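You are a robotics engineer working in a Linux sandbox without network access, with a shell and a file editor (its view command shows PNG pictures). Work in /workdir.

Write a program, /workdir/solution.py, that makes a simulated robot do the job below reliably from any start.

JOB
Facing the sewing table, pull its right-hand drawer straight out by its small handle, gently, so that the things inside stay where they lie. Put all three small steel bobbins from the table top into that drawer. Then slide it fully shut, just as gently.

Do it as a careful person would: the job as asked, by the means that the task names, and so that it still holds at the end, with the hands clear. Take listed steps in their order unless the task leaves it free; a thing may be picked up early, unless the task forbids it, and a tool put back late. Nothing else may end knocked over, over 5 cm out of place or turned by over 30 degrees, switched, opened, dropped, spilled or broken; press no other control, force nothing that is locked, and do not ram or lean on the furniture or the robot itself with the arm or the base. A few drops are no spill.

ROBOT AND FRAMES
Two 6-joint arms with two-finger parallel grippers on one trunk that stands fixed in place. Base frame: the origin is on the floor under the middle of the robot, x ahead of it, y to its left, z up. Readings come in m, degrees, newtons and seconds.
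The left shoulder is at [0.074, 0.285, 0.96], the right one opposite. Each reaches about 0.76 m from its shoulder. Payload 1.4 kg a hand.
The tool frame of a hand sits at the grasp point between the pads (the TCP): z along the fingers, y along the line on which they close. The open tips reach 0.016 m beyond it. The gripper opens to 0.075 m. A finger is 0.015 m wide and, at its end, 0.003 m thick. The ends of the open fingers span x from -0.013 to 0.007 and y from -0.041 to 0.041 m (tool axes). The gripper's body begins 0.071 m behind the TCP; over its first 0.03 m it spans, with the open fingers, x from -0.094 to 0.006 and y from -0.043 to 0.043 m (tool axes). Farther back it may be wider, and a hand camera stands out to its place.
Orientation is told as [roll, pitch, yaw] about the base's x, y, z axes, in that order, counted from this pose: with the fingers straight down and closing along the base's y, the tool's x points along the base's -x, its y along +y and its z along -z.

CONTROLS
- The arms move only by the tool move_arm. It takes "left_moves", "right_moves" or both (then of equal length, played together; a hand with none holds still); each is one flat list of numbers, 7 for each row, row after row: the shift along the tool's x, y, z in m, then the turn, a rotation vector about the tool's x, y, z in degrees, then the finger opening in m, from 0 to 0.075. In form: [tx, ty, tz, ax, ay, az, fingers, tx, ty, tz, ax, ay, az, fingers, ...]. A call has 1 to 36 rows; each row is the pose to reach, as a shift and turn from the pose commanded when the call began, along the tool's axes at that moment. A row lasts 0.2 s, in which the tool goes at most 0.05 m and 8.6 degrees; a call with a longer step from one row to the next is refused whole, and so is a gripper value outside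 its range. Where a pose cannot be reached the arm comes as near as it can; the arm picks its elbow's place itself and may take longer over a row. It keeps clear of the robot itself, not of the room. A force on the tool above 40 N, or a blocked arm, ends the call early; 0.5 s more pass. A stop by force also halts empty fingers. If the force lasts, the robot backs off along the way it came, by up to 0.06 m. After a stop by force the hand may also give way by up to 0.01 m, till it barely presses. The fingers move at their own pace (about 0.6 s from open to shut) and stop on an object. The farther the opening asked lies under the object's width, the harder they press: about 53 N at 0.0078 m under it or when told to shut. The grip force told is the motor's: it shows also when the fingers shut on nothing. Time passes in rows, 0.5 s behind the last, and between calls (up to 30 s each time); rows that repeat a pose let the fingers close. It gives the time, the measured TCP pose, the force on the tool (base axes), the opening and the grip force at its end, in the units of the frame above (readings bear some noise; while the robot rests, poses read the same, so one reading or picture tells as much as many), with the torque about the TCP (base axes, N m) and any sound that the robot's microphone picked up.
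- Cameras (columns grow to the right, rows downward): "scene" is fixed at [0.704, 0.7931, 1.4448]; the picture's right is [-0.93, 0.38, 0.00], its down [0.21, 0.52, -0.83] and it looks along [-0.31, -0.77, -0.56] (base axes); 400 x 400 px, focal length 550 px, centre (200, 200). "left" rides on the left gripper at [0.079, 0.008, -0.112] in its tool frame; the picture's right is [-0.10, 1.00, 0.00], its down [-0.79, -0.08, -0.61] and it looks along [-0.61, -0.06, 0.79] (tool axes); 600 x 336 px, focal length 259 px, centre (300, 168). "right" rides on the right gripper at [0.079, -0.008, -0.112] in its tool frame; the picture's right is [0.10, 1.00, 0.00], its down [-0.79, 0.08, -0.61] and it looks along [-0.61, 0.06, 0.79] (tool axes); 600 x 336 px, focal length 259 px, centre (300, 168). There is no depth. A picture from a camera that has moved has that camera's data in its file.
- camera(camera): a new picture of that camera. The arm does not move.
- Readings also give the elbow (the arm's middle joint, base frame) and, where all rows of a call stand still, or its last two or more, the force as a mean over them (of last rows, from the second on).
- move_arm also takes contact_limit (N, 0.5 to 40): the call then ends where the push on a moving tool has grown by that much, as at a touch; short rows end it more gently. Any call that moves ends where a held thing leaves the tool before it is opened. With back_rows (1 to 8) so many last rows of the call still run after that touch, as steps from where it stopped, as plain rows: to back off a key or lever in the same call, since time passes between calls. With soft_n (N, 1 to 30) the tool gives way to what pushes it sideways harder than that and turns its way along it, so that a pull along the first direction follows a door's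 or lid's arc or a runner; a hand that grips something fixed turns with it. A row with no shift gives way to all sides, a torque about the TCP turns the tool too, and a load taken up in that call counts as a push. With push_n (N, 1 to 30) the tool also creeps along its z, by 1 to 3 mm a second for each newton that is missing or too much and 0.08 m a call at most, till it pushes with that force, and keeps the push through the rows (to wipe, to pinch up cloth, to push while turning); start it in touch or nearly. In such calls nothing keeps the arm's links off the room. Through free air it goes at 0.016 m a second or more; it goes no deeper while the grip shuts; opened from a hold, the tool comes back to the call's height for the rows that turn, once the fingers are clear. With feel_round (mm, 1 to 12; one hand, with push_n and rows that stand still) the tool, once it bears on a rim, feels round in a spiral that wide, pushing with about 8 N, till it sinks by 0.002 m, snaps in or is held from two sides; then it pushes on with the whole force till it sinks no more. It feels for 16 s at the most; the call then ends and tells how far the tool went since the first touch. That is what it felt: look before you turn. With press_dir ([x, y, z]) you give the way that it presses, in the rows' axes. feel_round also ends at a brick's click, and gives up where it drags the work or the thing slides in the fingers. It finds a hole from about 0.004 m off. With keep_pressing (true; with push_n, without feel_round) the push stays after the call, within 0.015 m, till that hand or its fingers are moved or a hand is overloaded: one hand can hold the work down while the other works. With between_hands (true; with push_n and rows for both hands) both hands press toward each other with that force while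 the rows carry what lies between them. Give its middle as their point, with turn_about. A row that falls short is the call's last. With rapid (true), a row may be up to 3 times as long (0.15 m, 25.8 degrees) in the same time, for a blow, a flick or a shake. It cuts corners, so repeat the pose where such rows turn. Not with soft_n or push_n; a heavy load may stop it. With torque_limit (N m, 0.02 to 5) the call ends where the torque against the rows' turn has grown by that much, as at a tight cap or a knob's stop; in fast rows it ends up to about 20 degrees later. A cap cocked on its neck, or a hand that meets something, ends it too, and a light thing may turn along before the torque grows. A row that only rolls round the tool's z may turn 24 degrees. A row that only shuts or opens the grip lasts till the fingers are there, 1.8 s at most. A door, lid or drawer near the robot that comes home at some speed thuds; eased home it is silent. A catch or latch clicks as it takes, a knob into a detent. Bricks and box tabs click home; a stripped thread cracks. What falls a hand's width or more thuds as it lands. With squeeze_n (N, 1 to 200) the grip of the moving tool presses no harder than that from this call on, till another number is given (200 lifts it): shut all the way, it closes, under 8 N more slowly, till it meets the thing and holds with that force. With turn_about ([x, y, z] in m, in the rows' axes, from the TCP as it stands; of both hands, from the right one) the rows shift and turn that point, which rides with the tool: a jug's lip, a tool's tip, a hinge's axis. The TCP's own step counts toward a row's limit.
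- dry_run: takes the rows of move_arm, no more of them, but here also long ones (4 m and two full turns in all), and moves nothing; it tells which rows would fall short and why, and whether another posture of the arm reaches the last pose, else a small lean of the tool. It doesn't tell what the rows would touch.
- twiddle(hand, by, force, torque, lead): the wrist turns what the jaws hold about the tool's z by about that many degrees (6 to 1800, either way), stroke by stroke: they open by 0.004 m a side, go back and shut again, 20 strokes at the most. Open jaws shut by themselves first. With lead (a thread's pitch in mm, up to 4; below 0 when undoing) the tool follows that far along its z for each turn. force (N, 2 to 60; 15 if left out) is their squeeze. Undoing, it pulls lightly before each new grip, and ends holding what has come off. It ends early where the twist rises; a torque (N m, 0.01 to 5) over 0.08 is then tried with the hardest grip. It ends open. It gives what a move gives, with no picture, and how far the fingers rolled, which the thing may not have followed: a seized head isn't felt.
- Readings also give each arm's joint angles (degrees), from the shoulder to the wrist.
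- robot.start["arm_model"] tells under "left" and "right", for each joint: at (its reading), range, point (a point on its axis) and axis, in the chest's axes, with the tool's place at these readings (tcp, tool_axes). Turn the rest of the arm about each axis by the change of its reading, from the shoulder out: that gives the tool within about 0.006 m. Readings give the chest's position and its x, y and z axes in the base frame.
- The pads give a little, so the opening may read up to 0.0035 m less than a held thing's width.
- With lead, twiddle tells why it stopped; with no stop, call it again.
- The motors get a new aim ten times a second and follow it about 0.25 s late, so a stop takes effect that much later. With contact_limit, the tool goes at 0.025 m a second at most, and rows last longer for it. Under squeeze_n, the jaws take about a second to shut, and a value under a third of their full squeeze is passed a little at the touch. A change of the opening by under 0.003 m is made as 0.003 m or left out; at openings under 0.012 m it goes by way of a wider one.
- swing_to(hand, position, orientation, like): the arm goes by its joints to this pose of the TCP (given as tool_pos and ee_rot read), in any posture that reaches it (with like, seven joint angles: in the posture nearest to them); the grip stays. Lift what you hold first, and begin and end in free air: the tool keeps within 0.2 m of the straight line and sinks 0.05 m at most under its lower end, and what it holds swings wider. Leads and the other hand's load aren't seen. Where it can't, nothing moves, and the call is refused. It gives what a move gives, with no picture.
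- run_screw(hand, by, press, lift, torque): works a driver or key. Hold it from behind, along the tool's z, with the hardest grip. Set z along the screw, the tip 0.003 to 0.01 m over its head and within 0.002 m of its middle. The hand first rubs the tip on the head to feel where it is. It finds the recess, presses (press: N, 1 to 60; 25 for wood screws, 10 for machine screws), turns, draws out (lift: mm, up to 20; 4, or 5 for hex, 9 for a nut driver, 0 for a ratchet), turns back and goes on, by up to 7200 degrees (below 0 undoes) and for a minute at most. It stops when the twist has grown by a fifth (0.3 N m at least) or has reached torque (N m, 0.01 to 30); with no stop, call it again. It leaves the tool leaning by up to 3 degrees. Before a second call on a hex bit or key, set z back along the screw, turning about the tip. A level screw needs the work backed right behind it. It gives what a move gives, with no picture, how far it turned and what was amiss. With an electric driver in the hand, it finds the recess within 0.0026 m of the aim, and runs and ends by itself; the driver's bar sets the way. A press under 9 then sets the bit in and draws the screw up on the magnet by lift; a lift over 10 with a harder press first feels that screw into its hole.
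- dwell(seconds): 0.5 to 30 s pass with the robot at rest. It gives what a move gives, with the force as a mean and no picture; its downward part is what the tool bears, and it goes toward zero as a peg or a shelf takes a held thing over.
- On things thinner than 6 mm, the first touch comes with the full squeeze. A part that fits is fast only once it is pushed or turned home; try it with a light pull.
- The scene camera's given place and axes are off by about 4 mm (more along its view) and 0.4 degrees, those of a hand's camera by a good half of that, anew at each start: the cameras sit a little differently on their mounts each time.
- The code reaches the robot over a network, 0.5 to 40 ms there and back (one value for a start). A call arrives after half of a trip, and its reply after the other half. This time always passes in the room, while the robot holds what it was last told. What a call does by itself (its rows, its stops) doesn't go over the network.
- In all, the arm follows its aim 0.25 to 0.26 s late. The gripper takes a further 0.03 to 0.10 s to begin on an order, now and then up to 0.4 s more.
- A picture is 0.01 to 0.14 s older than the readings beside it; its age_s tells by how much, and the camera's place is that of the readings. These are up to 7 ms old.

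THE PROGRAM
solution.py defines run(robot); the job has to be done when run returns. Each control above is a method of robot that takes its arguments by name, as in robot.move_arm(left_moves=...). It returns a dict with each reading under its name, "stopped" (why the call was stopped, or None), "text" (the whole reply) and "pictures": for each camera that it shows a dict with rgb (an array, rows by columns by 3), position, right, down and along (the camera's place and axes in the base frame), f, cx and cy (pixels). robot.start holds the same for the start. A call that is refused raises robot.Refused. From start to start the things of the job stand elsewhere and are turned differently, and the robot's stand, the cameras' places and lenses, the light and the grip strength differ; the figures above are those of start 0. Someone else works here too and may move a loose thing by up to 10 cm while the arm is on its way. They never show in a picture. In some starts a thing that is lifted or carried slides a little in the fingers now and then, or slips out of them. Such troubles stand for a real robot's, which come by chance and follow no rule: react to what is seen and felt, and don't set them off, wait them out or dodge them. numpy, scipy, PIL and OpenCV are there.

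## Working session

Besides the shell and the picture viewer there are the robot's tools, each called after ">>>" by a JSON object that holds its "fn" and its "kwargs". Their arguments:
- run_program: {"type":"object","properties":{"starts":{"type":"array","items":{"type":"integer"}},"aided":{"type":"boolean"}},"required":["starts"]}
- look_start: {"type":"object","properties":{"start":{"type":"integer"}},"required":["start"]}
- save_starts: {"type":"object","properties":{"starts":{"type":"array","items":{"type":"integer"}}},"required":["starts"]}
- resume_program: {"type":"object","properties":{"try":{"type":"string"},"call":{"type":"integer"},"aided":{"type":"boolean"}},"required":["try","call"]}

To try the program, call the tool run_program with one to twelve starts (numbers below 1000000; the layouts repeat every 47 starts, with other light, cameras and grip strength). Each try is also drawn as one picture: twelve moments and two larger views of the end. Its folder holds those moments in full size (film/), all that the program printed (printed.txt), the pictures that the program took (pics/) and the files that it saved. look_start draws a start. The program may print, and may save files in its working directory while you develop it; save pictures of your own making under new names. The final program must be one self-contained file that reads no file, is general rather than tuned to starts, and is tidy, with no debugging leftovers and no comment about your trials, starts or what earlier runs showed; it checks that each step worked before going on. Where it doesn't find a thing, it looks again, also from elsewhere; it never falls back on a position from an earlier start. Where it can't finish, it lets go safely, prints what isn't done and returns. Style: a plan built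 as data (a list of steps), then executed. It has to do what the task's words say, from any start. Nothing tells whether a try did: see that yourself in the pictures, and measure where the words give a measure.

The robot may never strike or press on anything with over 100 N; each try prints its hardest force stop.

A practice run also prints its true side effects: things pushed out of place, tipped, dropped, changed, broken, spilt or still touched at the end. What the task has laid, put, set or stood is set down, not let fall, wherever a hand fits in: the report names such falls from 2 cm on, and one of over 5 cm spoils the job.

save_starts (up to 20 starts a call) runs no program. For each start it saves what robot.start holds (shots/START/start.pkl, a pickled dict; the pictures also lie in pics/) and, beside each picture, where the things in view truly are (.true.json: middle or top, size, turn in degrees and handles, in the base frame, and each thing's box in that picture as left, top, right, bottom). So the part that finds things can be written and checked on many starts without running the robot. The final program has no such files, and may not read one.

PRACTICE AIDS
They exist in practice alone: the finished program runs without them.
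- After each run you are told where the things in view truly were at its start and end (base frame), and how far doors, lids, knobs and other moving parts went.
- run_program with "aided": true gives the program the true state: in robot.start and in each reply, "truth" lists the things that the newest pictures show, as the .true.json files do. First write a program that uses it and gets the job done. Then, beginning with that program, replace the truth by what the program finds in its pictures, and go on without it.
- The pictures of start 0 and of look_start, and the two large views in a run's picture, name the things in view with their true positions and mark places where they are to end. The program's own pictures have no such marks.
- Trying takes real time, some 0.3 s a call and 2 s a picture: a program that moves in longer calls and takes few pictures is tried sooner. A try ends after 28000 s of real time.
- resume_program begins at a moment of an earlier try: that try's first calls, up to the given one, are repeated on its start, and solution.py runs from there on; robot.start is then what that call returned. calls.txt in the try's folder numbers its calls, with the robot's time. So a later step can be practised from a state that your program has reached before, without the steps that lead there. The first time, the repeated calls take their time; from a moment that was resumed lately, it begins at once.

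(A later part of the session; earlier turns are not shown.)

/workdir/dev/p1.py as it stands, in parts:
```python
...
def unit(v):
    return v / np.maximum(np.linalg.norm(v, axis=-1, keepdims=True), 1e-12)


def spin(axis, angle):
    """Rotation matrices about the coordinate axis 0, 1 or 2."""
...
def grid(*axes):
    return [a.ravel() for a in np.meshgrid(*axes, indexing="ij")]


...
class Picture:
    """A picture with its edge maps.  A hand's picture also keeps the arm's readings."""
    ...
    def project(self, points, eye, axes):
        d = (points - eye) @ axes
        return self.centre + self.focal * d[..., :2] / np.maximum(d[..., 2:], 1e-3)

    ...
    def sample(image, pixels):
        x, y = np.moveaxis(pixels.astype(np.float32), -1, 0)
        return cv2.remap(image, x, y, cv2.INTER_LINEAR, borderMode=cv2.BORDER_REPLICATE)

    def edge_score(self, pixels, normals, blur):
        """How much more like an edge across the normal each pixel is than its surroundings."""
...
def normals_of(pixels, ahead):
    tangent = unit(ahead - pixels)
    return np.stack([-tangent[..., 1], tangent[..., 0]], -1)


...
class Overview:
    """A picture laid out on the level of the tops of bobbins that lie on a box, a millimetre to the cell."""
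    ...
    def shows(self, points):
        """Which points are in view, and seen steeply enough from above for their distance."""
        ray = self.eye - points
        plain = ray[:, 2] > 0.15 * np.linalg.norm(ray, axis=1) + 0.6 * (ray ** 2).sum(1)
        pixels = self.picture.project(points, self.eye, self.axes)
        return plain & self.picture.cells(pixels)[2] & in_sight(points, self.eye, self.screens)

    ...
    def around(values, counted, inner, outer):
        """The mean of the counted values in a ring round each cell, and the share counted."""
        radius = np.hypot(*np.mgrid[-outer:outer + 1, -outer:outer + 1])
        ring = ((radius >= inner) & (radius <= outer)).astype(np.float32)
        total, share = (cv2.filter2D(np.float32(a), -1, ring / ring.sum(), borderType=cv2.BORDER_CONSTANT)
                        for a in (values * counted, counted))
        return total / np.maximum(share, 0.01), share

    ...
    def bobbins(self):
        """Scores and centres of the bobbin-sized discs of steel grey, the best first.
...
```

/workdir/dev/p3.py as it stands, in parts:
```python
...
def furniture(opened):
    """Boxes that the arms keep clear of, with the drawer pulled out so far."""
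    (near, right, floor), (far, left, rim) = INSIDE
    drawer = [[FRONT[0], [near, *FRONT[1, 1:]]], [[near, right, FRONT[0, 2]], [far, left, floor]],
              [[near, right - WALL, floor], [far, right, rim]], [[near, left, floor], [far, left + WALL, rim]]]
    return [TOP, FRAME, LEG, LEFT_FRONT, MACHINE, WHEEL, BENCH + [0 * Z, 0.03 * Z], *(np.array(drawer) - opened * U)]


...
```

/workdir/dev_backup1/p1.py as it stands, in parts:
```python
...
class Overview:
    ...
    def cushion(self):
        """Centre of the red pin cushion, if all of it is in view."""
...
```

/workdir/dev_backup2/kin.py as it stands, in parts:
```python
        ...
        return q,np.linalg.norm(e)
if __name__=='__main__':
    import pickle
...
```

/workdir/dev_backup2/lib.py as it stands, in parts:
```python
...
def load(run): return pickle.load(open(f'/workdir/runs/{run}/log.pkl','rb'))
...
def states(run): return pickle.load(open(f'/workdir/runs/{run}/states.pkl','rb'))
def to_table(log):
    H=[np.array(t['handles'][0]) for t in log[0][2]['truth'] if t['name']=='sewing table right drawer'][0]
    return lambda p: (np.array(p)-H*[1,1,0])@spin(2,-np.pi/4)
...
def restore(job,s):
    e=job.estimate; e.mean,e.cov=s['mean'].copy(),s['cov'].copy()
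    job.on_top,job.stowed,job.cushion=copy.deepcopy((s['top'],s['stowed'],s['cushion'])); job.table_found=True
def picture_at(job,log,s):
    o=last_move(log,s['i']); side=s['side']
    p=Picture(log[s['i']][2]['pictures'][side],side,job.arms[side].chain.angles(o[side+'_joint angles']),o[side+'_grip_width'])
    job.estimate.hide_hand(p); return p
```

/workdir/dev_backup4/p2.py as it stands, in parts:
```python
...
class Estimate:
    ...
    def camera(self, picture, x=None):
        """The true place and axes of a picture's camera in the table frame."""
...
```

>>> {"fn": "run_program", "kwargs": {"starts": [442,441,434], "aided": true}}

```text
start 442: the program ran to its end; ended at 308 s after 149 calls; force stops 0; side effects: bobbin tipped; bobbin tipped; picture: runs/036_start442/film.png
truly, at the start (base frame, m): sewing table right drawer middle [0.822, -0.175, 0.651], slid to 0.0 (shut 0.0, open 0.34); bobbin middle [0.642, -0.289, 0.757], turned -136.0 degrees; bobbin middle [0.645, -0.228, 0.757], turned -130.0 degrees; bobbin middle [0.523, -0.252, 0.757], turned 78.0 degrees; rough stone middle [0.293, -0.583, 0.863], turned 64.0 degrees; rough stone middle [0.345, -0.53, 0.863], turned 160.0 degrees; stone tray middle [0.368, -0.552, 0.862], turned -135.0 degrees; rough stone middle [0.335, -0.626, 0.863], turned -176.0 degrees; rough stone middle [0.399, -0.477, 0.865], turned 116.0 degrees; rough stone middle [0.388, -0.573, 0.864], turned 169.0 degrees; pot saucer middle [0.184, -0.679, 0.862], turned 135.0 degrees; rough stone middle [0.442, -0.521, 0.864], turned -103.0 degrees; clay pot middle [0.269, -0.792, 0.895], turned 135.0 degrees; potting bench left drawer middle [0.264, -0.734, 0.751], slid to 0.0 (shut 0.0, open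 0.34); soil scoop middle [0.163, -0.841, 0.871], turned 135.0 degrees; stone tumbler middle [0.559, -0.757, 0.935], turned -135.0 degrees
truly, at the end (base frame, m): sewing table right drawer middle [0.613, 0.034, 0.651], slid to 0.2955 (shut 0.0, open 0.34); bobbin middle [0.473, -0.022, 0.645], turned 26.0 degrees; sewing table right drawer inside top [0.652, -0.005, 0.636], turned -135.0 degrees; bobbin middle [0.552, -0.263, 0.761], turned 131.0 degrees; bobbin middle [0.512, -0.123, 0.645], turned -144.0 degrees; pin cushion middle [0.707, -0.396, 0.77]; orange cloth square middle [0.645, -0.157, 0.637], its own corners [[0.652, -0.039, 0.637], [0.53, -0.154, 0.637], [0.636, -0.27, 0.637], [0.758, -0.156, 0.637]], 100% lying open; sewing machine power switch middle [0.852, -0.265, 0.844], slid to -0.0 (shut 0.0, open 0.012); stone tray middle [0.368, -0.552, 0.862], turned -135.0 degrees; yellow cloth square middle [0.509, -0.023, 0.637], its own corners [[0.514, 0.095, 0.637], [0.394, -0.022, 0.637], [0.502, -0.135, 0.637], [0.621, -0.019, 0.637]], 100% lying open; sewing machine stitch dial middle [0.865, -0.242, 0.96], turned to 0.0 degrees (shut 0.0, open 180.0); green patch middle [0.814, -0.082, 0.751], its own corners [[0.818, 0.025, 0.751], [0.71, -0.076, 0.751], [0.809, -0.185, 0.751], [0.916, -0.084, 0.751]], 100% lying open; rough stone middle [0.335, -0.626, 0.863], turned -176.0 degrees; pink cloth square middle [0.801, -0.001, 0.637], its own corners [[0.808, 0.116, 0.637], [0.686, 0.002, 0.637], [0.792, -0.114, 0.637], [0.914, 0.0, 0.637]], 100% lying open
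truly, parts that move: sewing table right drawer slides from 0 (shut) to 340 (open) mm: 0 at the start, 0 to 295.5 on the way, 295.5 at the end; potting bench left drawer slides from 0 (shut) to 340 (open) mm: 0 at the start, 0 to 0 on the way, 0 at the end; stone tumbler power switch slides from 0 (shut) to 12 (open) mm: -0 at the start, -0 to -0 on the way, -0 at the end; sewing machine power switch slides from 0 (shut) to 12 (open) mm: -0 at the start, -0 to -0 on the way, -0 at the end; sewing machine stitch dial turns from 0 (shut) to 180 (open) degrees: 0 at the start, 0 to 0 on the way, 0 at the end; sewing machine hand wheel turns from 0 (shut) to 360 (open) degrees: -0 at the start, -0 to -0 on the way, -0 at the end
EXP laid [ -75.7 -177.5  649. ] h 162 yaw -96.0 tilt 90
EXP laid [-133.6 -142.1  644. ] h -15 yaw 85.0 tilt 179
EXP laid [  83.4 -257.4  761. ] h 154 yaw 72.0 tilt 90
EXP views to 111
EXP toppled [10.6 -2.1  2. ] tilt 57
EXP toppled [-14.8   3.5   1. ] tilt 180
EXP toppled [-5.7  4.2  0. ] tilt 90
All steps are done.

start 441: the program ran to its end; ended at 309 s after 149 calls; force stops 0; side effects: bobbin tipped; bobbin tipped; bobbin tipped; picture: runs/036_start441/film.png
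truly, at the start (base frame, m): sewing table right drawer middle [0.787, -0.14, 0.651], slid to 0.0 (shut 0.0, open 0.34); bobbin middle [0.711, -0.24, 0.757], turned 118.0 degrees; bobbin middle [0.638, -0.257, 0.757], turned -108.0 degrees; bobbin middle [0.569, -0.354, 0.757], turned -164.0 degrees; rough stone middle [0.258, -0.548, 0.863], turned 64.0 degrees; rough stone middle [0.31, -0.495, 0.863], turned 160.0 degrees; stone tray middle [0.332, -0.516, 0.862], turned -135.0 degrees; rough stone middle [0.3, -0.591, 0.863], turned -176.0 degrees; rough stone middle [0.353, -0.538, 0.864], turned 169.0 degrees; rough stone middle [0.364, -0.441, 0.865], turned 116.0 degrees; rough stone middle [0.406, -0.486, 0.864], turned -103.0 degrees; pot saucer middle [0.148, -0.643, 0.862], turned 135.0 degrees; clay pot middle [0.233, -0.757, 0.895], turned 135.0 degrees; stone tumbler power switch middle [0.488, -0.608, 0.887], slid to -0.0 (shut 0.0, open 0.012); potting bench left drawer middle [0.228, -0.698, 0.751], slid to 0.0 (shut 0.0, open 0.34); soil scoop middle [0.127, -0.806, 0.871], turned 135.0 degrees
truly, at the end (base frame, m): sewing table right drawer middle [0.579, 0.068, 0.651], slid to 0.2936 (shut 0.0, open 0.34); bobbin middle [0.531, -0.21, 0.761], turned -162.0 degrees; sewing table right drawer inside top [0.618, 0.029, 0.636], turned -135.0 degrees; bobbin middle [0.387, -0.025, 0.648], turned -150.0 degrees; bobbin middle [0.475, -0.125, 0.647], turned 134.0 degrees; pin cushion middle [0.672, -0.361, 0.77]; orange cloth square middle [0.611, -0.123, 0.637], its own corners [[0.618, -0.005, 0.637], [0.496, -0.12, 0.637], [0.602, -0.236, 0.637], [0.724, -0.122, 0.637]], 100% lying open; rough stone middle [0.364, -0.441, 0.865], turned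 116.0 degrees; yellow cloth square middle [0.477, 0.011, 0.637], its own corners [[0.484, 0.129, 0.637], [0.363, 0.013, 0.637], [0.469, -0.102, 0.637], [0.59, 0.013, 0.637]], 100% lying open; sewing machine power switch middle [0.817, -0.23, 0.844], slid to -0.0 (shut 0.0, open 0.012); green patch middle [0.778, -0.046, 0.751], its own corners [[0.782, 0.061, 0.751], [0.675, -0.04, 0.751], [0.773, -0.15, 0.751], [0.881, -0.048, 0.751]], 100% lying open; sewing machine stitch dial middle [0.829, -0.207, 0.96], turned to 0.0 degrees (shut 0.0, open 180.0); rough stone middle [0.31, -0.495, 0.863], turned 160.0 degrees; stone tray middle [0.332, -0.516, 0.862], turned -135.0 degrees; sewing machine hand wheel middle [0.831, -0.314, 0.98], turned to -0.0 degrees (shut 0.0, open 360.0); stone tumbler power switch middle [0.488, -0.608, 0.887], slid to -0.0 (shut 0.0, open 0.012)
truly, parts that move: sewing table right drawer slides from 0 (shut) to 340 (open) mm: 0 at the start, 0 to 293.6 on the way, 293.6 at the end; stone tumbler power switch slides from 0 (shut) to 12 (open) mm: -0 at the start, -0 to -0 on the way, -0 at the end; potting bench left drawer slides from 0 (shut) to 340 (open) mm: 0 at the start, 0 to 0 on the way, 0 at the end; stone tumbler lid turns from 0 (shut) to 95 (open) degrees: -0 at the start, -0 to -0 on the way, -0 at the end; sewing machine power switch slides from 0 (shut) to 12 (open) mm: -0 at the start, -0 to -0 on the way, -0 at the end; sewing machine stitch dial turns from 0 (shut) to 180 (open) degrees: 0 at the start, 0 to 0 on the way, 0 at the end; sewing machine hand wheel turns from 0 (shut) to 360 (open) degrees: -0 at the start, -0 to -0 on the way, -0 at the end; sewing machine needle bar slides from 0 (shut) to 12 (open) mm: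 0.2 at the start, 0.2 to 0.2 on the way, 0.2 at the end
EXP laid [ -43.1 -201.5  648. ] h 147 yaw -36.0 tilt 78
EXP laid [-142.8 -195.2  649. ] h 28 yaw -59.0 tilt 90
EXP laid [  63.6 -224.9  761. ] h 159 yaw -111.0 tilt 90
EXP views to 113
EXP toppled [19.8 -8.5 -1. ] tilt 90
EXP toppled [-13.4  -6.4  -1. ] tilt 91
EXP toppled [12.7 -5.7  0. ] tilt 90
All steps are done.

start 434: the program ran to its end; ended at 219 s after 104 calls; force stops 0; side effects: none; picture: runs/036_start434/film.png
truly, at the start (base frame, m): sewing table right drawer middle [0.858, -0.211, 0.651], slid to 0.0 (shut 0.0, open 0.34); bobbin middle [0.548, -0.319, 0.757], turned 70.0 degrees; bobbin middle [0.508, -0.296, 0.757], turned 135.0 degrees; bobbin middle [0.609, -0.363, 0.757], turned -135.0 degrees; rough stone middle [0.434, -0.512, 0.865], turned 116.0 degrees; rough stone middle [0.477, -0.557, 0.864], turned -103.0 degrees; stone tray middle [0.403, -0.587, 0.862], turned -135.0 degrees
truly, at the end (base frame, m): sewing table right drawer middle [0.657, -0.01, 0.651], slid to 0.2839 (shut 0.0, open 0.34); bobbin middle [0.546, -0.161, 0.645], turned -156.0 degrees; sewing table right drawer inside top [0.696, -0.049, 0.636], turned -135.0 degrees; bobbin middle [0.57, -0.268, 0.757], turned 142.0 degrees; bobbin middle [0.609, -0.363, 0.757], turned -135.0 degrees; yellow cloth square middle [0.549, -0.072, 0.637], its own corners [[0.563, 0.045, 0.637], [0.435, -0.063, 0.637], [0.534, -0.185, 0.637], [0.662, -0.078, 0.637]], 100% lying open; orange cloth square middle [0.689, -0.201, 0.637], its own corners [[0.696, -0.083, 0.637], [0.574, -0.197, 0.637], [0.68, -0.314, 0.637], [0.802, -0.199, 0.637]], 100% lying open; purple cloth square middle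 [0.71, 0.089, 0.637], its own corners [[0.717, 0.207, 0.637], [0.595, 0.093, 0.637], [0.701, -0.024, 0.637], [0.823, 0.091, 0.637]], 100% lying open; green patch middle [0.849, -0.117, 0.751], its own corners [[0.853, -0.01, 0.751], [0.746, -0.111, 0.751], [0.844, -0.22, 0.751], [0.951, -0.119, 0.751]], 100% lying open; pin cushion middle [0.742, -0.431, 0.77]; rough stone middle [0.434, -0.512, 0.865], turned 116.0 degrees; pink cloth square middle [0.844, -0.045, 0.637], its own corners [[0.852, 0.073, 0.637], [0.73, -0.042, 0.637], [0.836, -0.158, 0.637], [0.957, -0.044, 0.637]], 100% lying open; rough stone middle [0.477, -0.557, 0.864], turned -103.0 degrees
truly, parts that move: sewing table right drawer slides from 0 (shut) to 340 (open) mm: 0 at the start, 0 to 283.9 on the way, 283.9 at the end; sewing machine power switch slides from 0 (shut) to 12 (open) mm: -0 at the start, -0 to -0 on the way, -0 at the end; sewing machine stitch dial turns from 0 (shut) to 180 (open) degrees: 0 at the start, 0 to 0 on the way, 0 at the end; stone tumbler power switch slides from 0 (shut) to 12 (open) mm: -0 at the start, -0 to -0 on the way, -0 at the end; sewing machine hand wheel turns from 0 (shut) to 360 (open) degrees: -0 at the start, -0 to -0 on the way, -0 at the end; stone tumbler lid turns from 0 (shut) to 95 (open) degrees: -0 at the start, -0 to -0 on the way, -0 at the end
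EXP laid [ -77.8 -173.9  649. ] h 166 yaw -125.0 tilt 91
EXP no place
EXP views to 94
EXP toppled [ 29.7 -11.3  -4. ] tilt 0
All steps are done.
```

```bash
cd /workdir/dev && python3 - <<'E'
from lib import *
for r in ('036_start442','036_start441'):
    log=load(r); T=to_table(log); last=None
    for i,(n,k,o) in enumerate(log):
        if n=='camera' and i>50:
            s=sorted([(tuple(np.round(T(t['centre'])*1e3).astype(int).tolist()),t['tilt']) for t in o['truth'] if t['name']=='bobbin' and (t['tilt']>3 or t['centre'][2]<.7)])
            if s!=last: print(i,o.get('time'),s)
            last=s
E
grep "#plan" ../runs/036*/trace.txt
```

```text
52 None [((-76, -177, 649), 90)]
69 None [((-134, -142, 644), 179), ((-76, -177, 649), 90)]
87 None [((-134, -142, 644), 179), ((-76, -177, 649), 90), ((83, -257, 761), 90)]
124 None [((-134, -142, 644), 179), ((-65, -180, 651), 57), ((83, -257, 761), 90)]
137 None [((-148, -139, 645), 180), ((-49, -182, 645), 0), ((83, -257, 761), 90)]
149 None [((-148, -139, 645), 180), ((-49, -182, 645), 0), ((78, -253, 761), 90)]
51 None [((-43, -202, 648), 78)]
69 None [((-143, -195, 649), 90), ((-43, -202, 648), 78)]
93 None [((-143, -195, 649), 90), ((-43, -202, 648), 78), ((64, -225, 761), 90)]
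125 None [((-141, -195, 649), 90), ((-23, -210, 647), 90), ((64, -225, 761), 90)]
138 None [((-156, -202, 648), 91), ((-23, -210, 647), 90), ((64, -225, 761), 90)]
149 None [((-156, -202, 648), 91), ((-23, -210, 647), 90), ((76, -231, 761), 90)]
../runs/036_start434/trace.txt:#plan 60 72 0 push -14
../runs/036_start441/trace.txt:#plan 15 72 -60 push -33
../runs/036_start441/trace.txt:#plan 75 90 0 push -152
../runs/036_start441/trace.txt:#plan 60 72 0 push -21
../runs/036_start442/trace.txt:#plan 45 81 -30 push -18
../runs/036_start442/trace.txt:#plan 75 81 0 push 165
../runs/036_start442/trace.txt:#plan 75 81 30 push 154
```

```bash
cd /workdir/dev && cat > mklying.py <<'E'
from lib import *
D=[]
for run in sorted(glob.glob('/workdir/runs/036_*')+glob.glob('/workdir/runs/03[7-9]_*')):
    run=os.path.basename(run)
    if not os.path.exists(f'/workdir/runs/{run}/laid.pkl'): continue
    log=load(run); S=states(run); job=Job(types.SimpleNamespace(start=log[0][2])); T=to_table(log); e=job.estimate
    laid,first,last=pickle.load(open(f'/workdir/runs/{run}/laid.pkl','rb'))
    for s in S:
        if s['side']!='right' or s['i']<30: continue
        restore(job,s); p=picture_at(job,log,s); eye,axes=e.camera(p)
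        tb=[(T(t['centre']),t['tilt'],t['yaw']) for t in log[s['i']][2]['truth'] if t['name']=='bobbin']
        D.append(dict(run=run,i=s['i'],data=log[s['i']][2]['pictures']['right'],hidden=np.packbits(p.hidden),eye=eye,axes=axes,opened=job.opened,cushion=job.cushion.boxes,bobbins=tb,laid=laid))
pickle.dump(D,open('lying.pkl','wb')); print(len(D))
E
python3 mklying.py && cat > t_ly.py <<'E'
from lib import *
D=pickle.load(open('lying.pkl','rb'))
def views(d):
    p=Picture(d['data']); p.hidden=np.unpackbits(d['hidden']).reshape(336,600)>0
    top=Overview(p,d['eye'],d['axes'],np.array([TOP[0],[0.5,0.2,TOP_Z]]),[MACHINE]+d['cushion'])
    floor=np.array([INSIDE[0]-d['opened']*U,[0.1,INSIDE[1,1],INSIDE[0,2]]])
    return p,top,Overview(p,d['eye'],d['axes'],floor,furniture(d['opened']))
if __name__=='__main__':
  crops=[]
  for k,d in enumerate(D):
    p,top,dr=views(d)
    for name,o in (('top',top),('dr',dr)):
        f=o.bobbins()
        for b,tilt,yaw in d['bobbins']:
            if (b[2]>.7)!=(name=='top') or not 45<tilt<135: continue
            if not o.shows(b+0.016*np.array([U,V,-U,-V,Z/2])).all(): continue
            sc=max([s for s,x in f if np.hypot(*(x-b)[:2])<.02],default=0)
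            px=p.project(b,d['eye'],d['axes']); r=int(0.022*259/((b-d['eye'])@d['axes'][:,2]))
            c=cv2.resize(cv2.getRectSubPix(p.rgb.astype(np.uint8),(2*r,2*r),tuple(map(float,px))),(130,130),interpolation=cv2.INTER_CUBIC)
            crops.append(cv2.putText(c,'%d %.1f'%(k,sc),(2,12),0,.45,(0,255,0),1))
  while len(crops)%11: crops.append(crops[0]*0)
  cv2.imwrite('b.png',np.vstack([np.hstack(crops[i:i+11]) for i in range(0,len(crops),11)])[...,::-1])
E
python3 t_ly.py
```

```text
Traceback (most recent call last):
  File "/workdir/dev/mklying.py", line 12, in <module>
    D.append(dict(run=run,i=s['i'],data=log[s['i']][2]['pictures']['right'],hidden=np.packbits(p.hidden),eye=eye,axes=axes,opened=job.opened,cushion=job.cushion.boxes,bobbins=tb,laid=laid))
                                                                                                                                                     ^^^^^^^^^^^^^^^^^
AttributeError: 'list' object has no attribute 'boxes'
python3.13: can't open file '/workdir/dev/t_ly.py': [Errno 2] No such file or directory
```

View /workdir/dev/b.png

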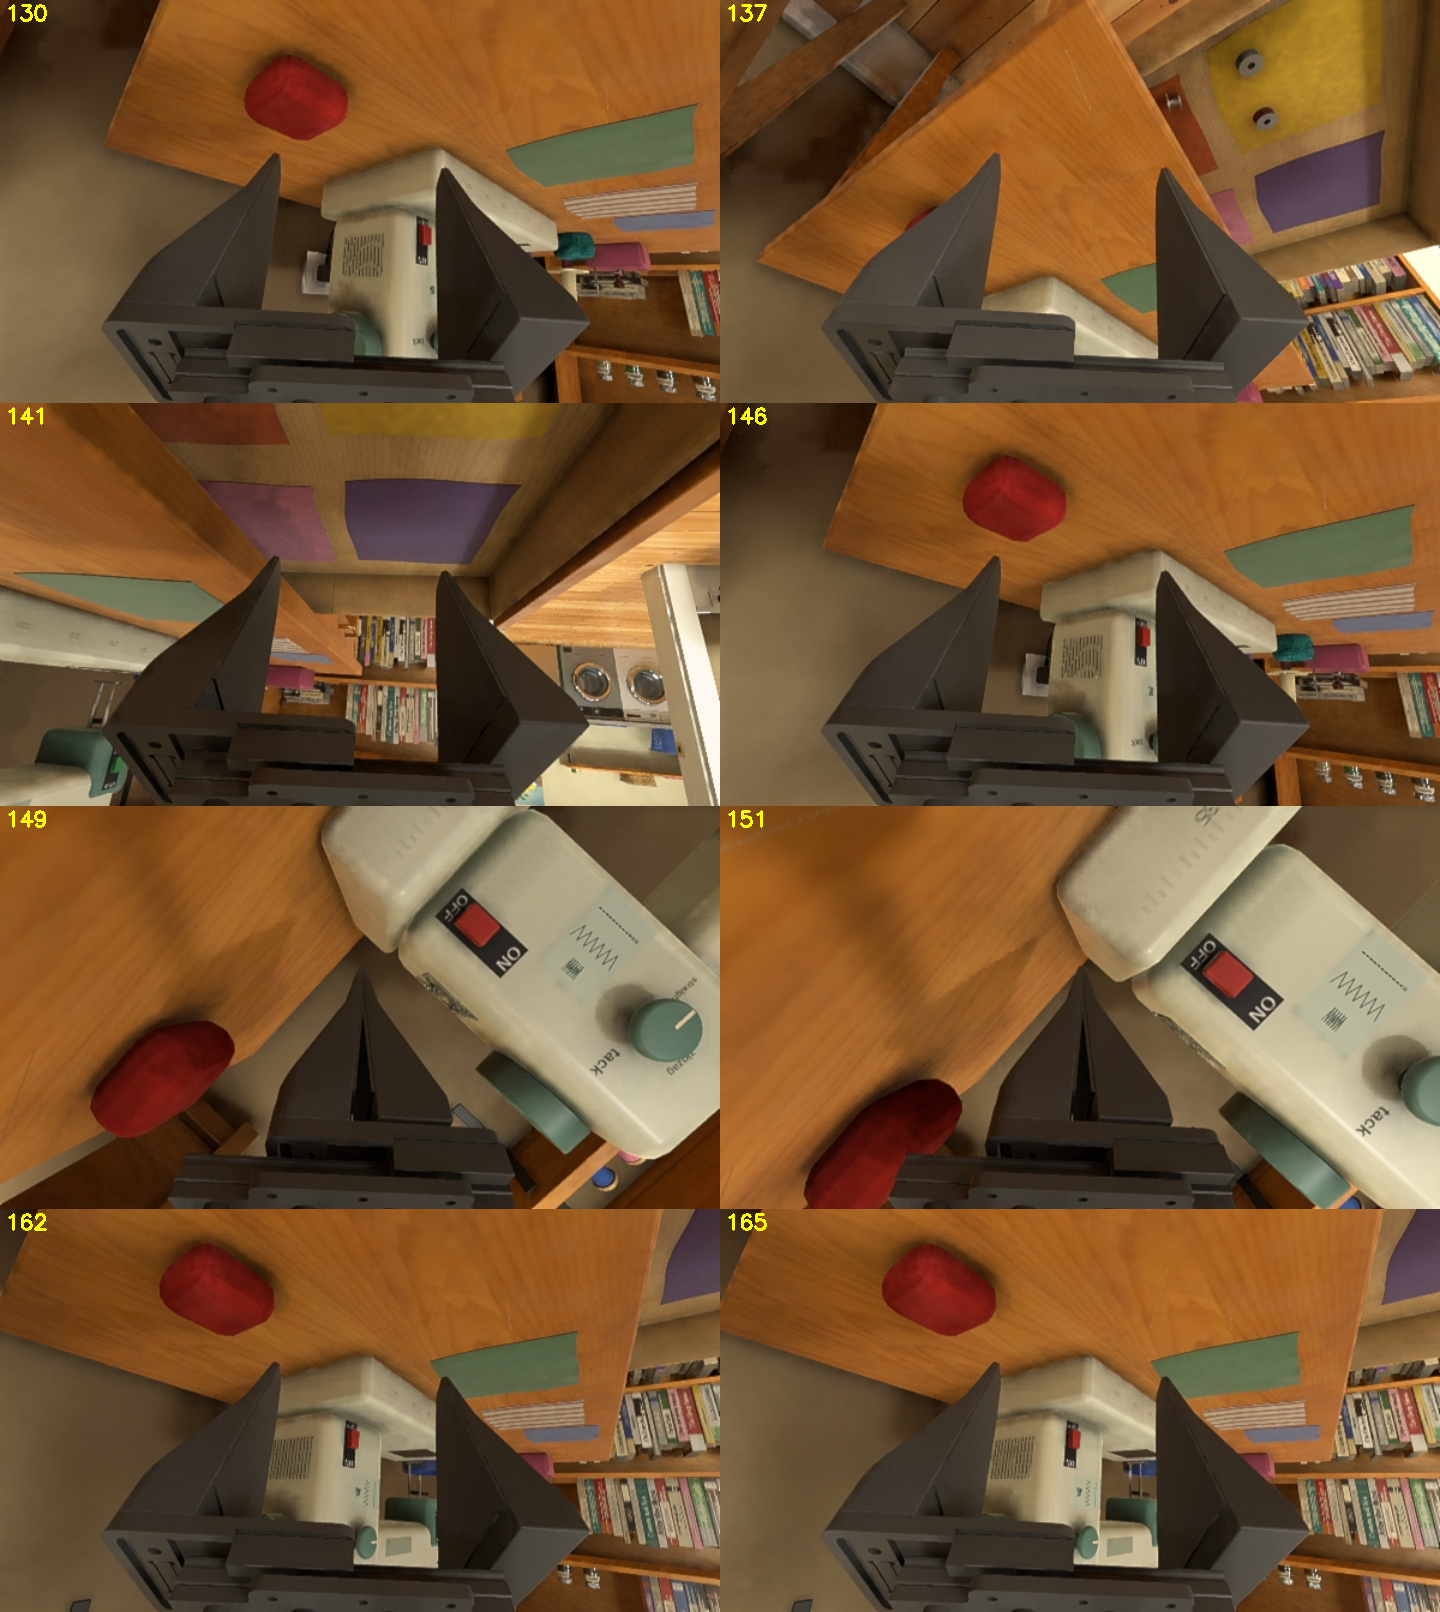

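```bash
cd /workdir/dev && sed -i 's/cushion=job.cushion.boxes/cushion=job.cushion/' mklying.py && python3 mklying.py; cat > t_ly.py <<'E'
from lib import *
D=pickle.load(open('lying.pkl','rb'))
def views(d):
    p=Picture(d['data']); p.hidden=np.unpackbits(d['hidden']).reshape(336,600)>0
    top=Overview(p,d['eye'],d['axes'],np.array([TOP[0],[0.5,0.2,TOP_Z]]),[MACHINE]+d['cushion'])
    floor=np.array([INSIDE[0]-d['opened']*U,[0.1,INSIDE[1,1],INSIDE[0,2]]])
    return p,top,Overview(p,d['eye'],d['axes'],floor,furniture(d['opened']))
if __name__=='__main__':
  crops=[]
  for k,d in enumerate(D):
    p,top,dr=views(d)
    for name,o in (('top',top),('dr',dr)):
        f=o.bobbins()
        for b,tilt,yaw in d['bobbins']:
            if (b[2]>.7)!=(name=='top') or not 45<tilt<135: continue
            if not o.shows(b+0.016*np.array([U,V,-U,-V,Z/2])).all(): continue
            sc=max([s for s,x in f if np.hypot(*(x-b)[:2])<.02],default=0)
            px=p.project(b,d['eye'],d['axes']); r=int(0.022*259/((b-d['eye'])@d['axes'][:,2]))
            c=cv2.resize(cv2.getRectSubPix(p.rgb.astype(np.uint8),(2*r,2*r),tuple(map(float,px))),(130,130),interpolation=cv2.INTER_CUBIC)
            crops.append(cv2.putText(c,'%d %.1f'%(k,sc),(2,12),0,.45,(0,255,0),1))
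  while len(crops)%11: crops.append(crops[0]*0)
  cv2.imwrite('c.png',np.vstack([np.hstack(crops[i:i+11]) for i in range(0,len(crops),11)])[...,::-1])
E
python3 t_ly.py && ls -la c.png
```

```text
77
-rw-r--r-- 1 agent agent 715986 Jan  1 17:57 c.png
```

View /workdir/dev/c.png

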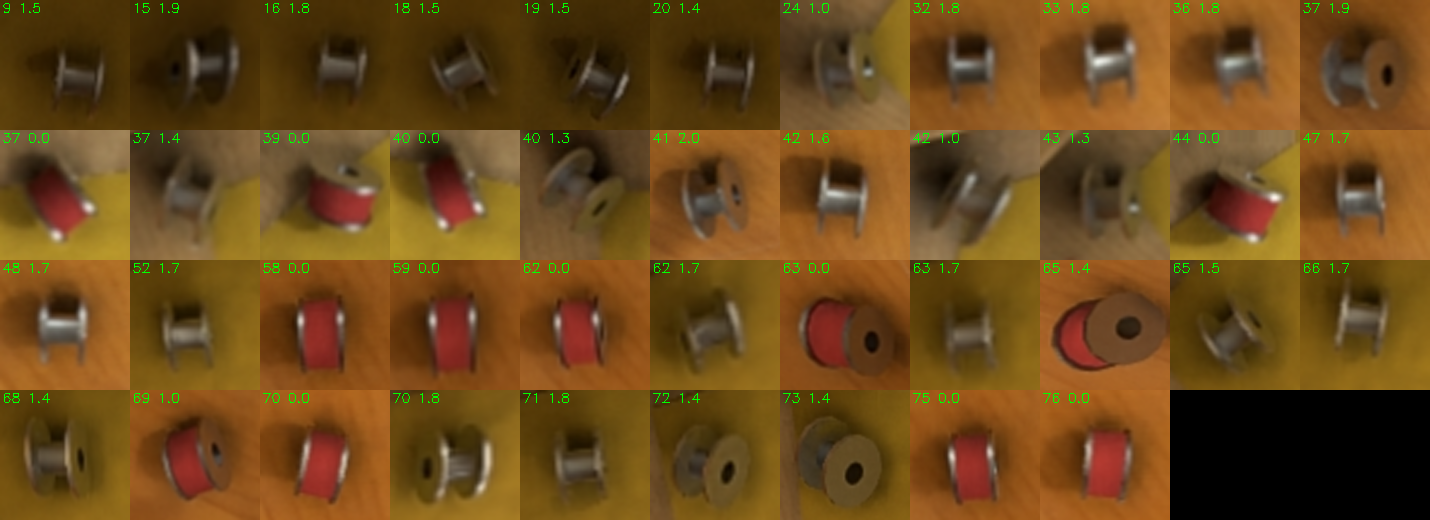

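```bash
cd /workdir/dev && cat > t_ly2.py <<'E'
from t_ly import *
import time
def rims(axis,toward):
    """axis: unit, toward: unit vector to the eye"""
    a=axis*np.sign(axis@toward+1e-9); s=np.cross(Z,a)
    t=np.radians(np.arange(0,360,15))[:,None]; out=np.cos(t)*s+np.sin(t)*Z; tan=-np.sin(t)*s+np.cos(t)*Z
    near=np.hstack([BOBBIN_RADIUS*out+0.0065*a,tan]); far=np.hstack([BOBBIN_RADIUS*out-0.0065*a,tan])
    hit=far[:,:3]+toward*0.013/max(a@toward,1e-3)-0.0065*a
    far=far[np.linalg.norm(hit,axis=1)>BOBBIN_RADIUS]
    return np.vstack([near,far])
def fit(o,centre):
    offs=np.arange(-8,9,1.)*.001; best=(-9,)
    centres=centre+np.column_stack(grid(offs,offs,[0]))
    for axis in spin(2,np.radians(np.arange(0,180,10)))[...,0]:
        r=rims(axis,unit(o.eye-centre))
        px,ah=(o.picture.project(centres[:,None]+r[:,:3]+st*r[:,3:],o.eye,o.axes) for st in (0,.002))
        w=np.linalg.norm(ah-px,axis=-1)
        f=(o.picture.edge_score(px,normals_of(px,ah),1)*w).sum(1)/w.sum(1)
        if f.max()>best[0]: best=(f.max(),centres[f.argmax()],axis)
    return best
def cand(o):
    p=o.picture; px=p.project(o.points-0.003*Z,o.eye,o.axes)
    g=np.linalg.norm(np.hypot(p.gx,p.gy),axis=2); e=np.clip(p.sample(g,px)/0.06,0,1)
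    disc,whole=o.around(e,o.seen,0,12); ring,share=o.around(e,o.seen&o.backed,20,27)
    sc=cv2.GaussianBlur((disc-ring)*((whole>.9)&(share>.3)&o.within&o.backed),(0,0),1.5)
    pk=(sc>.15)&(sc==ndimage.maximum_filter(sc,21))
    k=np.argsort(-sc[pk])[:8]
    return [(s,c-0.003*Z) for s,c in zip(sc[pk][k],o.points[pk][k])]
def one(a):
    k,d=a; p,top,dr=views(d); res=[]
    for name,o in (('top',top),('dr',dr)):
        hits=[(s,*fit(o,c)) for s,c in cand(o)]; used=set(); up=o.bobbins()
        for b,tilt,yaw in d['bobbins']:
            if (b[2]>.7)!=(name=='top'): continue
            j=[j for j,h in enumerate(hits) if np.hypot(*(h[2]-b)[:2])<.03]; used|=set(j)
            if not o.shows(b+0.016*np.array([U,V,-U,-V,Z/2])).all(): continue
            h=max([hits[i] for i in j],key=lambda h:h[1],default=None)
            if 45<tilt<135:
                hd=min(d['laid'],key=lambda l:np.linalg.norm(l[0]-b))[1]
                res.append(('L',k,name,*( (h[0],h[1],np.hypot(*(h[2]-b)[:2])*1e3,(np.degrees(np.arctan2(h[3][1],h[3][0]))-hd+90)%180-90) if h else (0,0,0,0)),np.linalg.norm(d['eye']-b)))
            elif h: res.append(('U',k,name,h[0],h[1],max([s for s,x in up if np.hypot(*(x-b)[:2])<.02],default=0),0,0))
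        res+=[('F',k,name,h[0],h[1],*h[2][:2]*1e3,np.linalg.norm(d['eye']-h[2])) for j,h in enumerate(hits) if j not in used]
    return res
if __name__=='__main__':
    from multiprocessing import Pool
    with Pool(2) as P: R=sum(P.map(one,list(enumerate(D))),[])
    for kind,n in (('L',50),('F',14),('U',5)):
        for r in sorted([r for r in R if r[0]==kind],key=lambda r:-(r[4]+.3*r[3]))[:n]: print(*r[:3],'%.2f %.2f %.1f %.0f %.2f'%r[3:],end=' | ')
        print('\n')
E
time python3 t_ly2.py
```

```text
L 66 dr 0.65 0.43 2.1 18 0.24 | L 37 dr 0.51 0.46 4.2 -8 0.31 | L 40 dr 0.53 0.42 3.2 -8 0.24 | L 42 top 0.59 0.40 3.0 1 0.20 | L 20 dr 0.61 0.38 8.5 -16 0.27 | L 32 top 0.57 0.38 3.8 1 0.25 | L 43 dr 0.44 0.40 1.0 -17 0.26 | L 9 dr 0.64 0.33 8.4 -16 0.25 | L 62 dr 0.55 0.35 2.3 18 0.40 | L 70 top 0.40 0.39 6.0 -4 0.20 | L 44 dr 0.55 0.35 4.3 -8 0.25 | L 47 top 0.58 0.34 3.8 1 0.22 | L 63 dr 0.57 0.34 6.2 8 0.32 | L 33 top 0.53 0.34 0.7 1 0.31 | L 58 top 0.38 0.39 3.7 -4 0.25 | L 41 top 0.50 0.35 1.9 1 0.20 | L 18 dr 0.67 0.29 4.8 -16 0.24 | L 48 top 0.52 0.34 2.5 -9 0.22 | L 71 dr 0.59 0.31 5.9 18 0.26 | L 19 dr 0.60 0.31 10.3 -16 0.24 | L 76 top 0.39 0.35 4.7 -4 0.22 | L 75 top 0.38 0.35 7.8 6 0.22 | L 52 dr 0.61 0.27 4.0 18 0.25 | L 16 dr 0.61 0.27 6.1 -26 0.32 | L 37 dr 0.44 0.31 3.6 -7 0.31 | L 65 dr 0.59 0.26 3.6 8 0.24 | L 24 dr 0.45 0.30 3.4 -17 0.25 | L 15 dr 0.55 0.26 5.7 -76 0.38 | L 39 dr 0.52 0.27 6.1 -88 0.24 | L 40 dr 0.43 0.30 7.0 -17 0.25 | L 70 dr 0.54 0.26 3.7 8 0.36 | L 36 top 0.49 0.27 3.2 1 0.28 | L 68 dr 0.62 0.23 2.9 18 0.23 | L 69 top 0.41 0.29 2.0 66 0.20 | L 72 dr 0.39 0.29 8.3 -2 0.26 | L 42 dr 0.46 0.26 7.9 73 0.32 | L 37 top 0.41 0.26 5.2 1 0.26 | L 63 top 0.32 0.26 7.7 6 0.27 | L 59 top 0.35 0.25 16.8 6 0.31 | L 62 top 0.35 0.24 8.3 -14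 0.28 | L 65 top 0.36 0.18 13.6 16 0.25 | L 73 dr 0.29 0.20 7.2 28 0.21 | 

F 39 dr 0.37 0.53 -198.6 148 0.46 | F 39 dr 0.45 0.50 -198.6 164 0.48 | F 68 dr 0.47 0.49 -189.5 147 0.46 | F 45 dr 0.49 0.48 -195.1 98 0.48 | F 46 dr 0.48 0.48 -193.1 96 0.48 | F 39 dr 0.30 0.53 -198.6 71 0.40 | F 33 dr 0.42 0.48 0.1 -45 0.51 | F 46 dr 0.36 0.45 -192.1 61 0.45 | F 55 dr 0.34 0.40 -187.7 142 0.45 | F 45 dr 0.33 0.40 -194.1 -97 0.33 | F 32 dr 0.44 0.36 4.2 -45 0.44 | F 59 top 0.45 0.34 54.0 91 0.55 | F 49 top 0.42 0.33 54.0 87 0.54 | F 33 top 0.45 0.32 51.0 87 0.54 | 

U 12 top 0.40 0.56 4.5 0 0.00 | U 49 top 0.41 0.54 4.9 0 0.00 | U 1 top 0.40 0.53 4.6 0 0.00 | U 67 dr 0.48 0.44 4.5 0 0.00 | U 62 dr 0.49 0.43 4.8 0 0.00 | 

real	1m1.748s
user	1m56.454s
sys	0m2.827s
```

```bash
cd /workdir/dev && cat > t_ly3.py <<'E'
from t_ly2 import *
import t_ly2
def cand(o):
    p=o.picture; px=p.project(o.points-0.003*Z,o.eye,o.axes)
    gx,gy=p.sample(p.gx,px),p.sample(p.gy,px)
    g=np.sqrt((gx**2+gy**2).sum(2)); e=np.clip(g/0.06-.15,0,1); k=e/np.maximum(g*g,1e-9)
    c,s=(o.around(a*k,o.seen,0,13)[0] for a in ((gx*gx-gy*gy).sum(2),(2*gx*gy).sum(2)))
    disc,whole=o.around(e,o.seen,0,13); ring,share=o.around(e,o.seen&o.backed,21,28)
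    sc=cv2.GaussianBlur((disc-np.hypot(c,s)*A-ring*B)*((whole>.9)&(share>.3)&o.within&o.backed),(0,0),1.5)
    pk=(sc>.08)&(sc==ndimage.maximum_filter(sc,21))
    k=np.argsort(-sc[pk])[:5]
    return [(s,c-0.003*Z) for s,c in zip(sc[pk][k],o.points[pk][k])]
t_ly2.cand=cand
t_ly2.fit=lambda o,c:(0,c,U)
from multiprocessing import Pool
E0=pickle.load(open('det.pkl','rb')); E0=[d for d in E0 if d['opened']>.2 and d['eye'][2]>.8][::4]
for d in E0:
    d['cushion']=[c+np.array([[-0.031,-0.031,-0.024],[0.031,0.031,0.016]]) for c in d['cushion']]; d['bobbins']=[(b,0,0) for b in d['bobbins']]
print(len(E0))
for A,B in ((1,1),(.7,1),(.5,1.5)):
    with Pool(2) as P: R=sum(P.map(one,list(enumerate(D+E0))),[])
    print(A,B,'L',np.sort([r[3] for r in R if r[0]=='L']))
    for r in sorted([r for r in R if r[0]=='F'],key=lambda r:-r[3])[:14]: print(*r[:3],'%.2f %.0f %.0f %.2f'%(r[3],*r[5:]),end=' | ')
    print('\n')
E
time python3 t_ly3.py
```

```text
24
1 1 L [0.23 0.25 0.31 0.31 0.32 0.34 0.36 0.36 0.38 0.39 0.4  0.41 0.42 0.42 0.48 0.48 0.49 0.5  0.56 0.56 0.57 0.57 0.58 0.59 0.6  0.61 0.61 0.61 0.62 0.63 0.64 0.65 0.66 0.66 0.66 0.66 0.68 0.68 0.69
 0.7  0.7  0.72]
F 7 top 0.59 106 -291 0.22 | F 25 top 0.57 205 -148 0.22 | F 10 top 0.52 110 -293 0.20 | F 54 top 0.48 108 -192 0.14 | F 23 top 0.45 176 -317 0.13 | F 8 top 0.42 35 -307 0.13 | F 32 dr 0.37 2 -36 0.45 | F 47 dr 0.36 2 -36 0.41 | F 58 dr 0.36 -2 26 0.51 | F 17 dr 0.35 -174 171 0.41 | F 48 dr 0.34 2 -37 0.42 | F 62 top 0.34 192 -26 0.47 | F 26 top 0.34 158 -215 0.12 | F 36 top 0.33 191 -25 0.47 | 

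0.7 1 L [0.28 0.28 0.33 0.34 0.36 0.36 0.38 0.39 0.41 0.41 0.42 0.43 0.45 0.45 0.5  0.5  0.52 0.52 0.58 0.59 0.59 0.59 0.6  0.61 0.61 0.62 0.63 0.63 0.64 0.65 0.65 0.67 0.67 0.67 0.68 0.69 0.69 0.69 0.71
 0.71 0.72 0.74]
F 7 top 0.61 107 -291 0.22 | F 25 top 0.60 205 -148 0.22 | F 10 top 0.54 110 -293 0.20 | F 54 top 0.53 108 -192 0.14 | F 23 top 0.47 175 -317 0.13 | F 22 top 0.46 164 -217 0.20 | F 8 top 0.45 35 -307 0.13 | F 32 dr 0.40 2 -36 0.45 | F 47 dr 0.39 2 -36 0.41 | F 58 dr 0.38 -3 26 0.51 | F 17 dr 0.37 -174 171 0.41 | F 48 dr 0.37 2 -37 0.42 | F 62 top 0.36 192 -26 0.47 | F 33 top 0.36 193 -23 0.48 | 

0.5 1.5 L [0.15 0.17 0.17 0.19 0.2  0.2  0.25 0.25 0.26 0.26 0.27 0.27 0.29 0.29 0.33 0.35 0.35 0.39 0.46 0.47 0.47 0.48 0.48 0.48 0.48 0.51 0.52 0.52 0.53 0.53 0.57 0.57 0.57 0.57 0.58 0.58 0.59 0.62 0.63
 0.63 0.63 0.68]
F 7 top 0.51 110 -290 0.22 | F 25 top 0.51 205 -148 0.22 | F 54 top 0.49 108 -192 0.14 | F 10 top 0.40 110 -293 0.20 | F 22 top 0.37 165 -218 0.20 | F 8 top 0.35 35 -306 0.13 | F 23 top 0.35 175 -317 0.13 | F 47 dr 0.32 2 -37 0.41 | F 32 dr 0.32 2 -37 0.45 | F 41 top 0.31 57 -23 0.34 | F 48 dr 0.31 2 -37 0.42 | F 58 dr 0.30 -2 25 0.50 | F 21 dr 0.28 -5 26 0.41 | F 39 dr 0.27 -19 27 0.41 | 

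real	3m0.974s
user	5m45.138s
sys	0m7.251s
```

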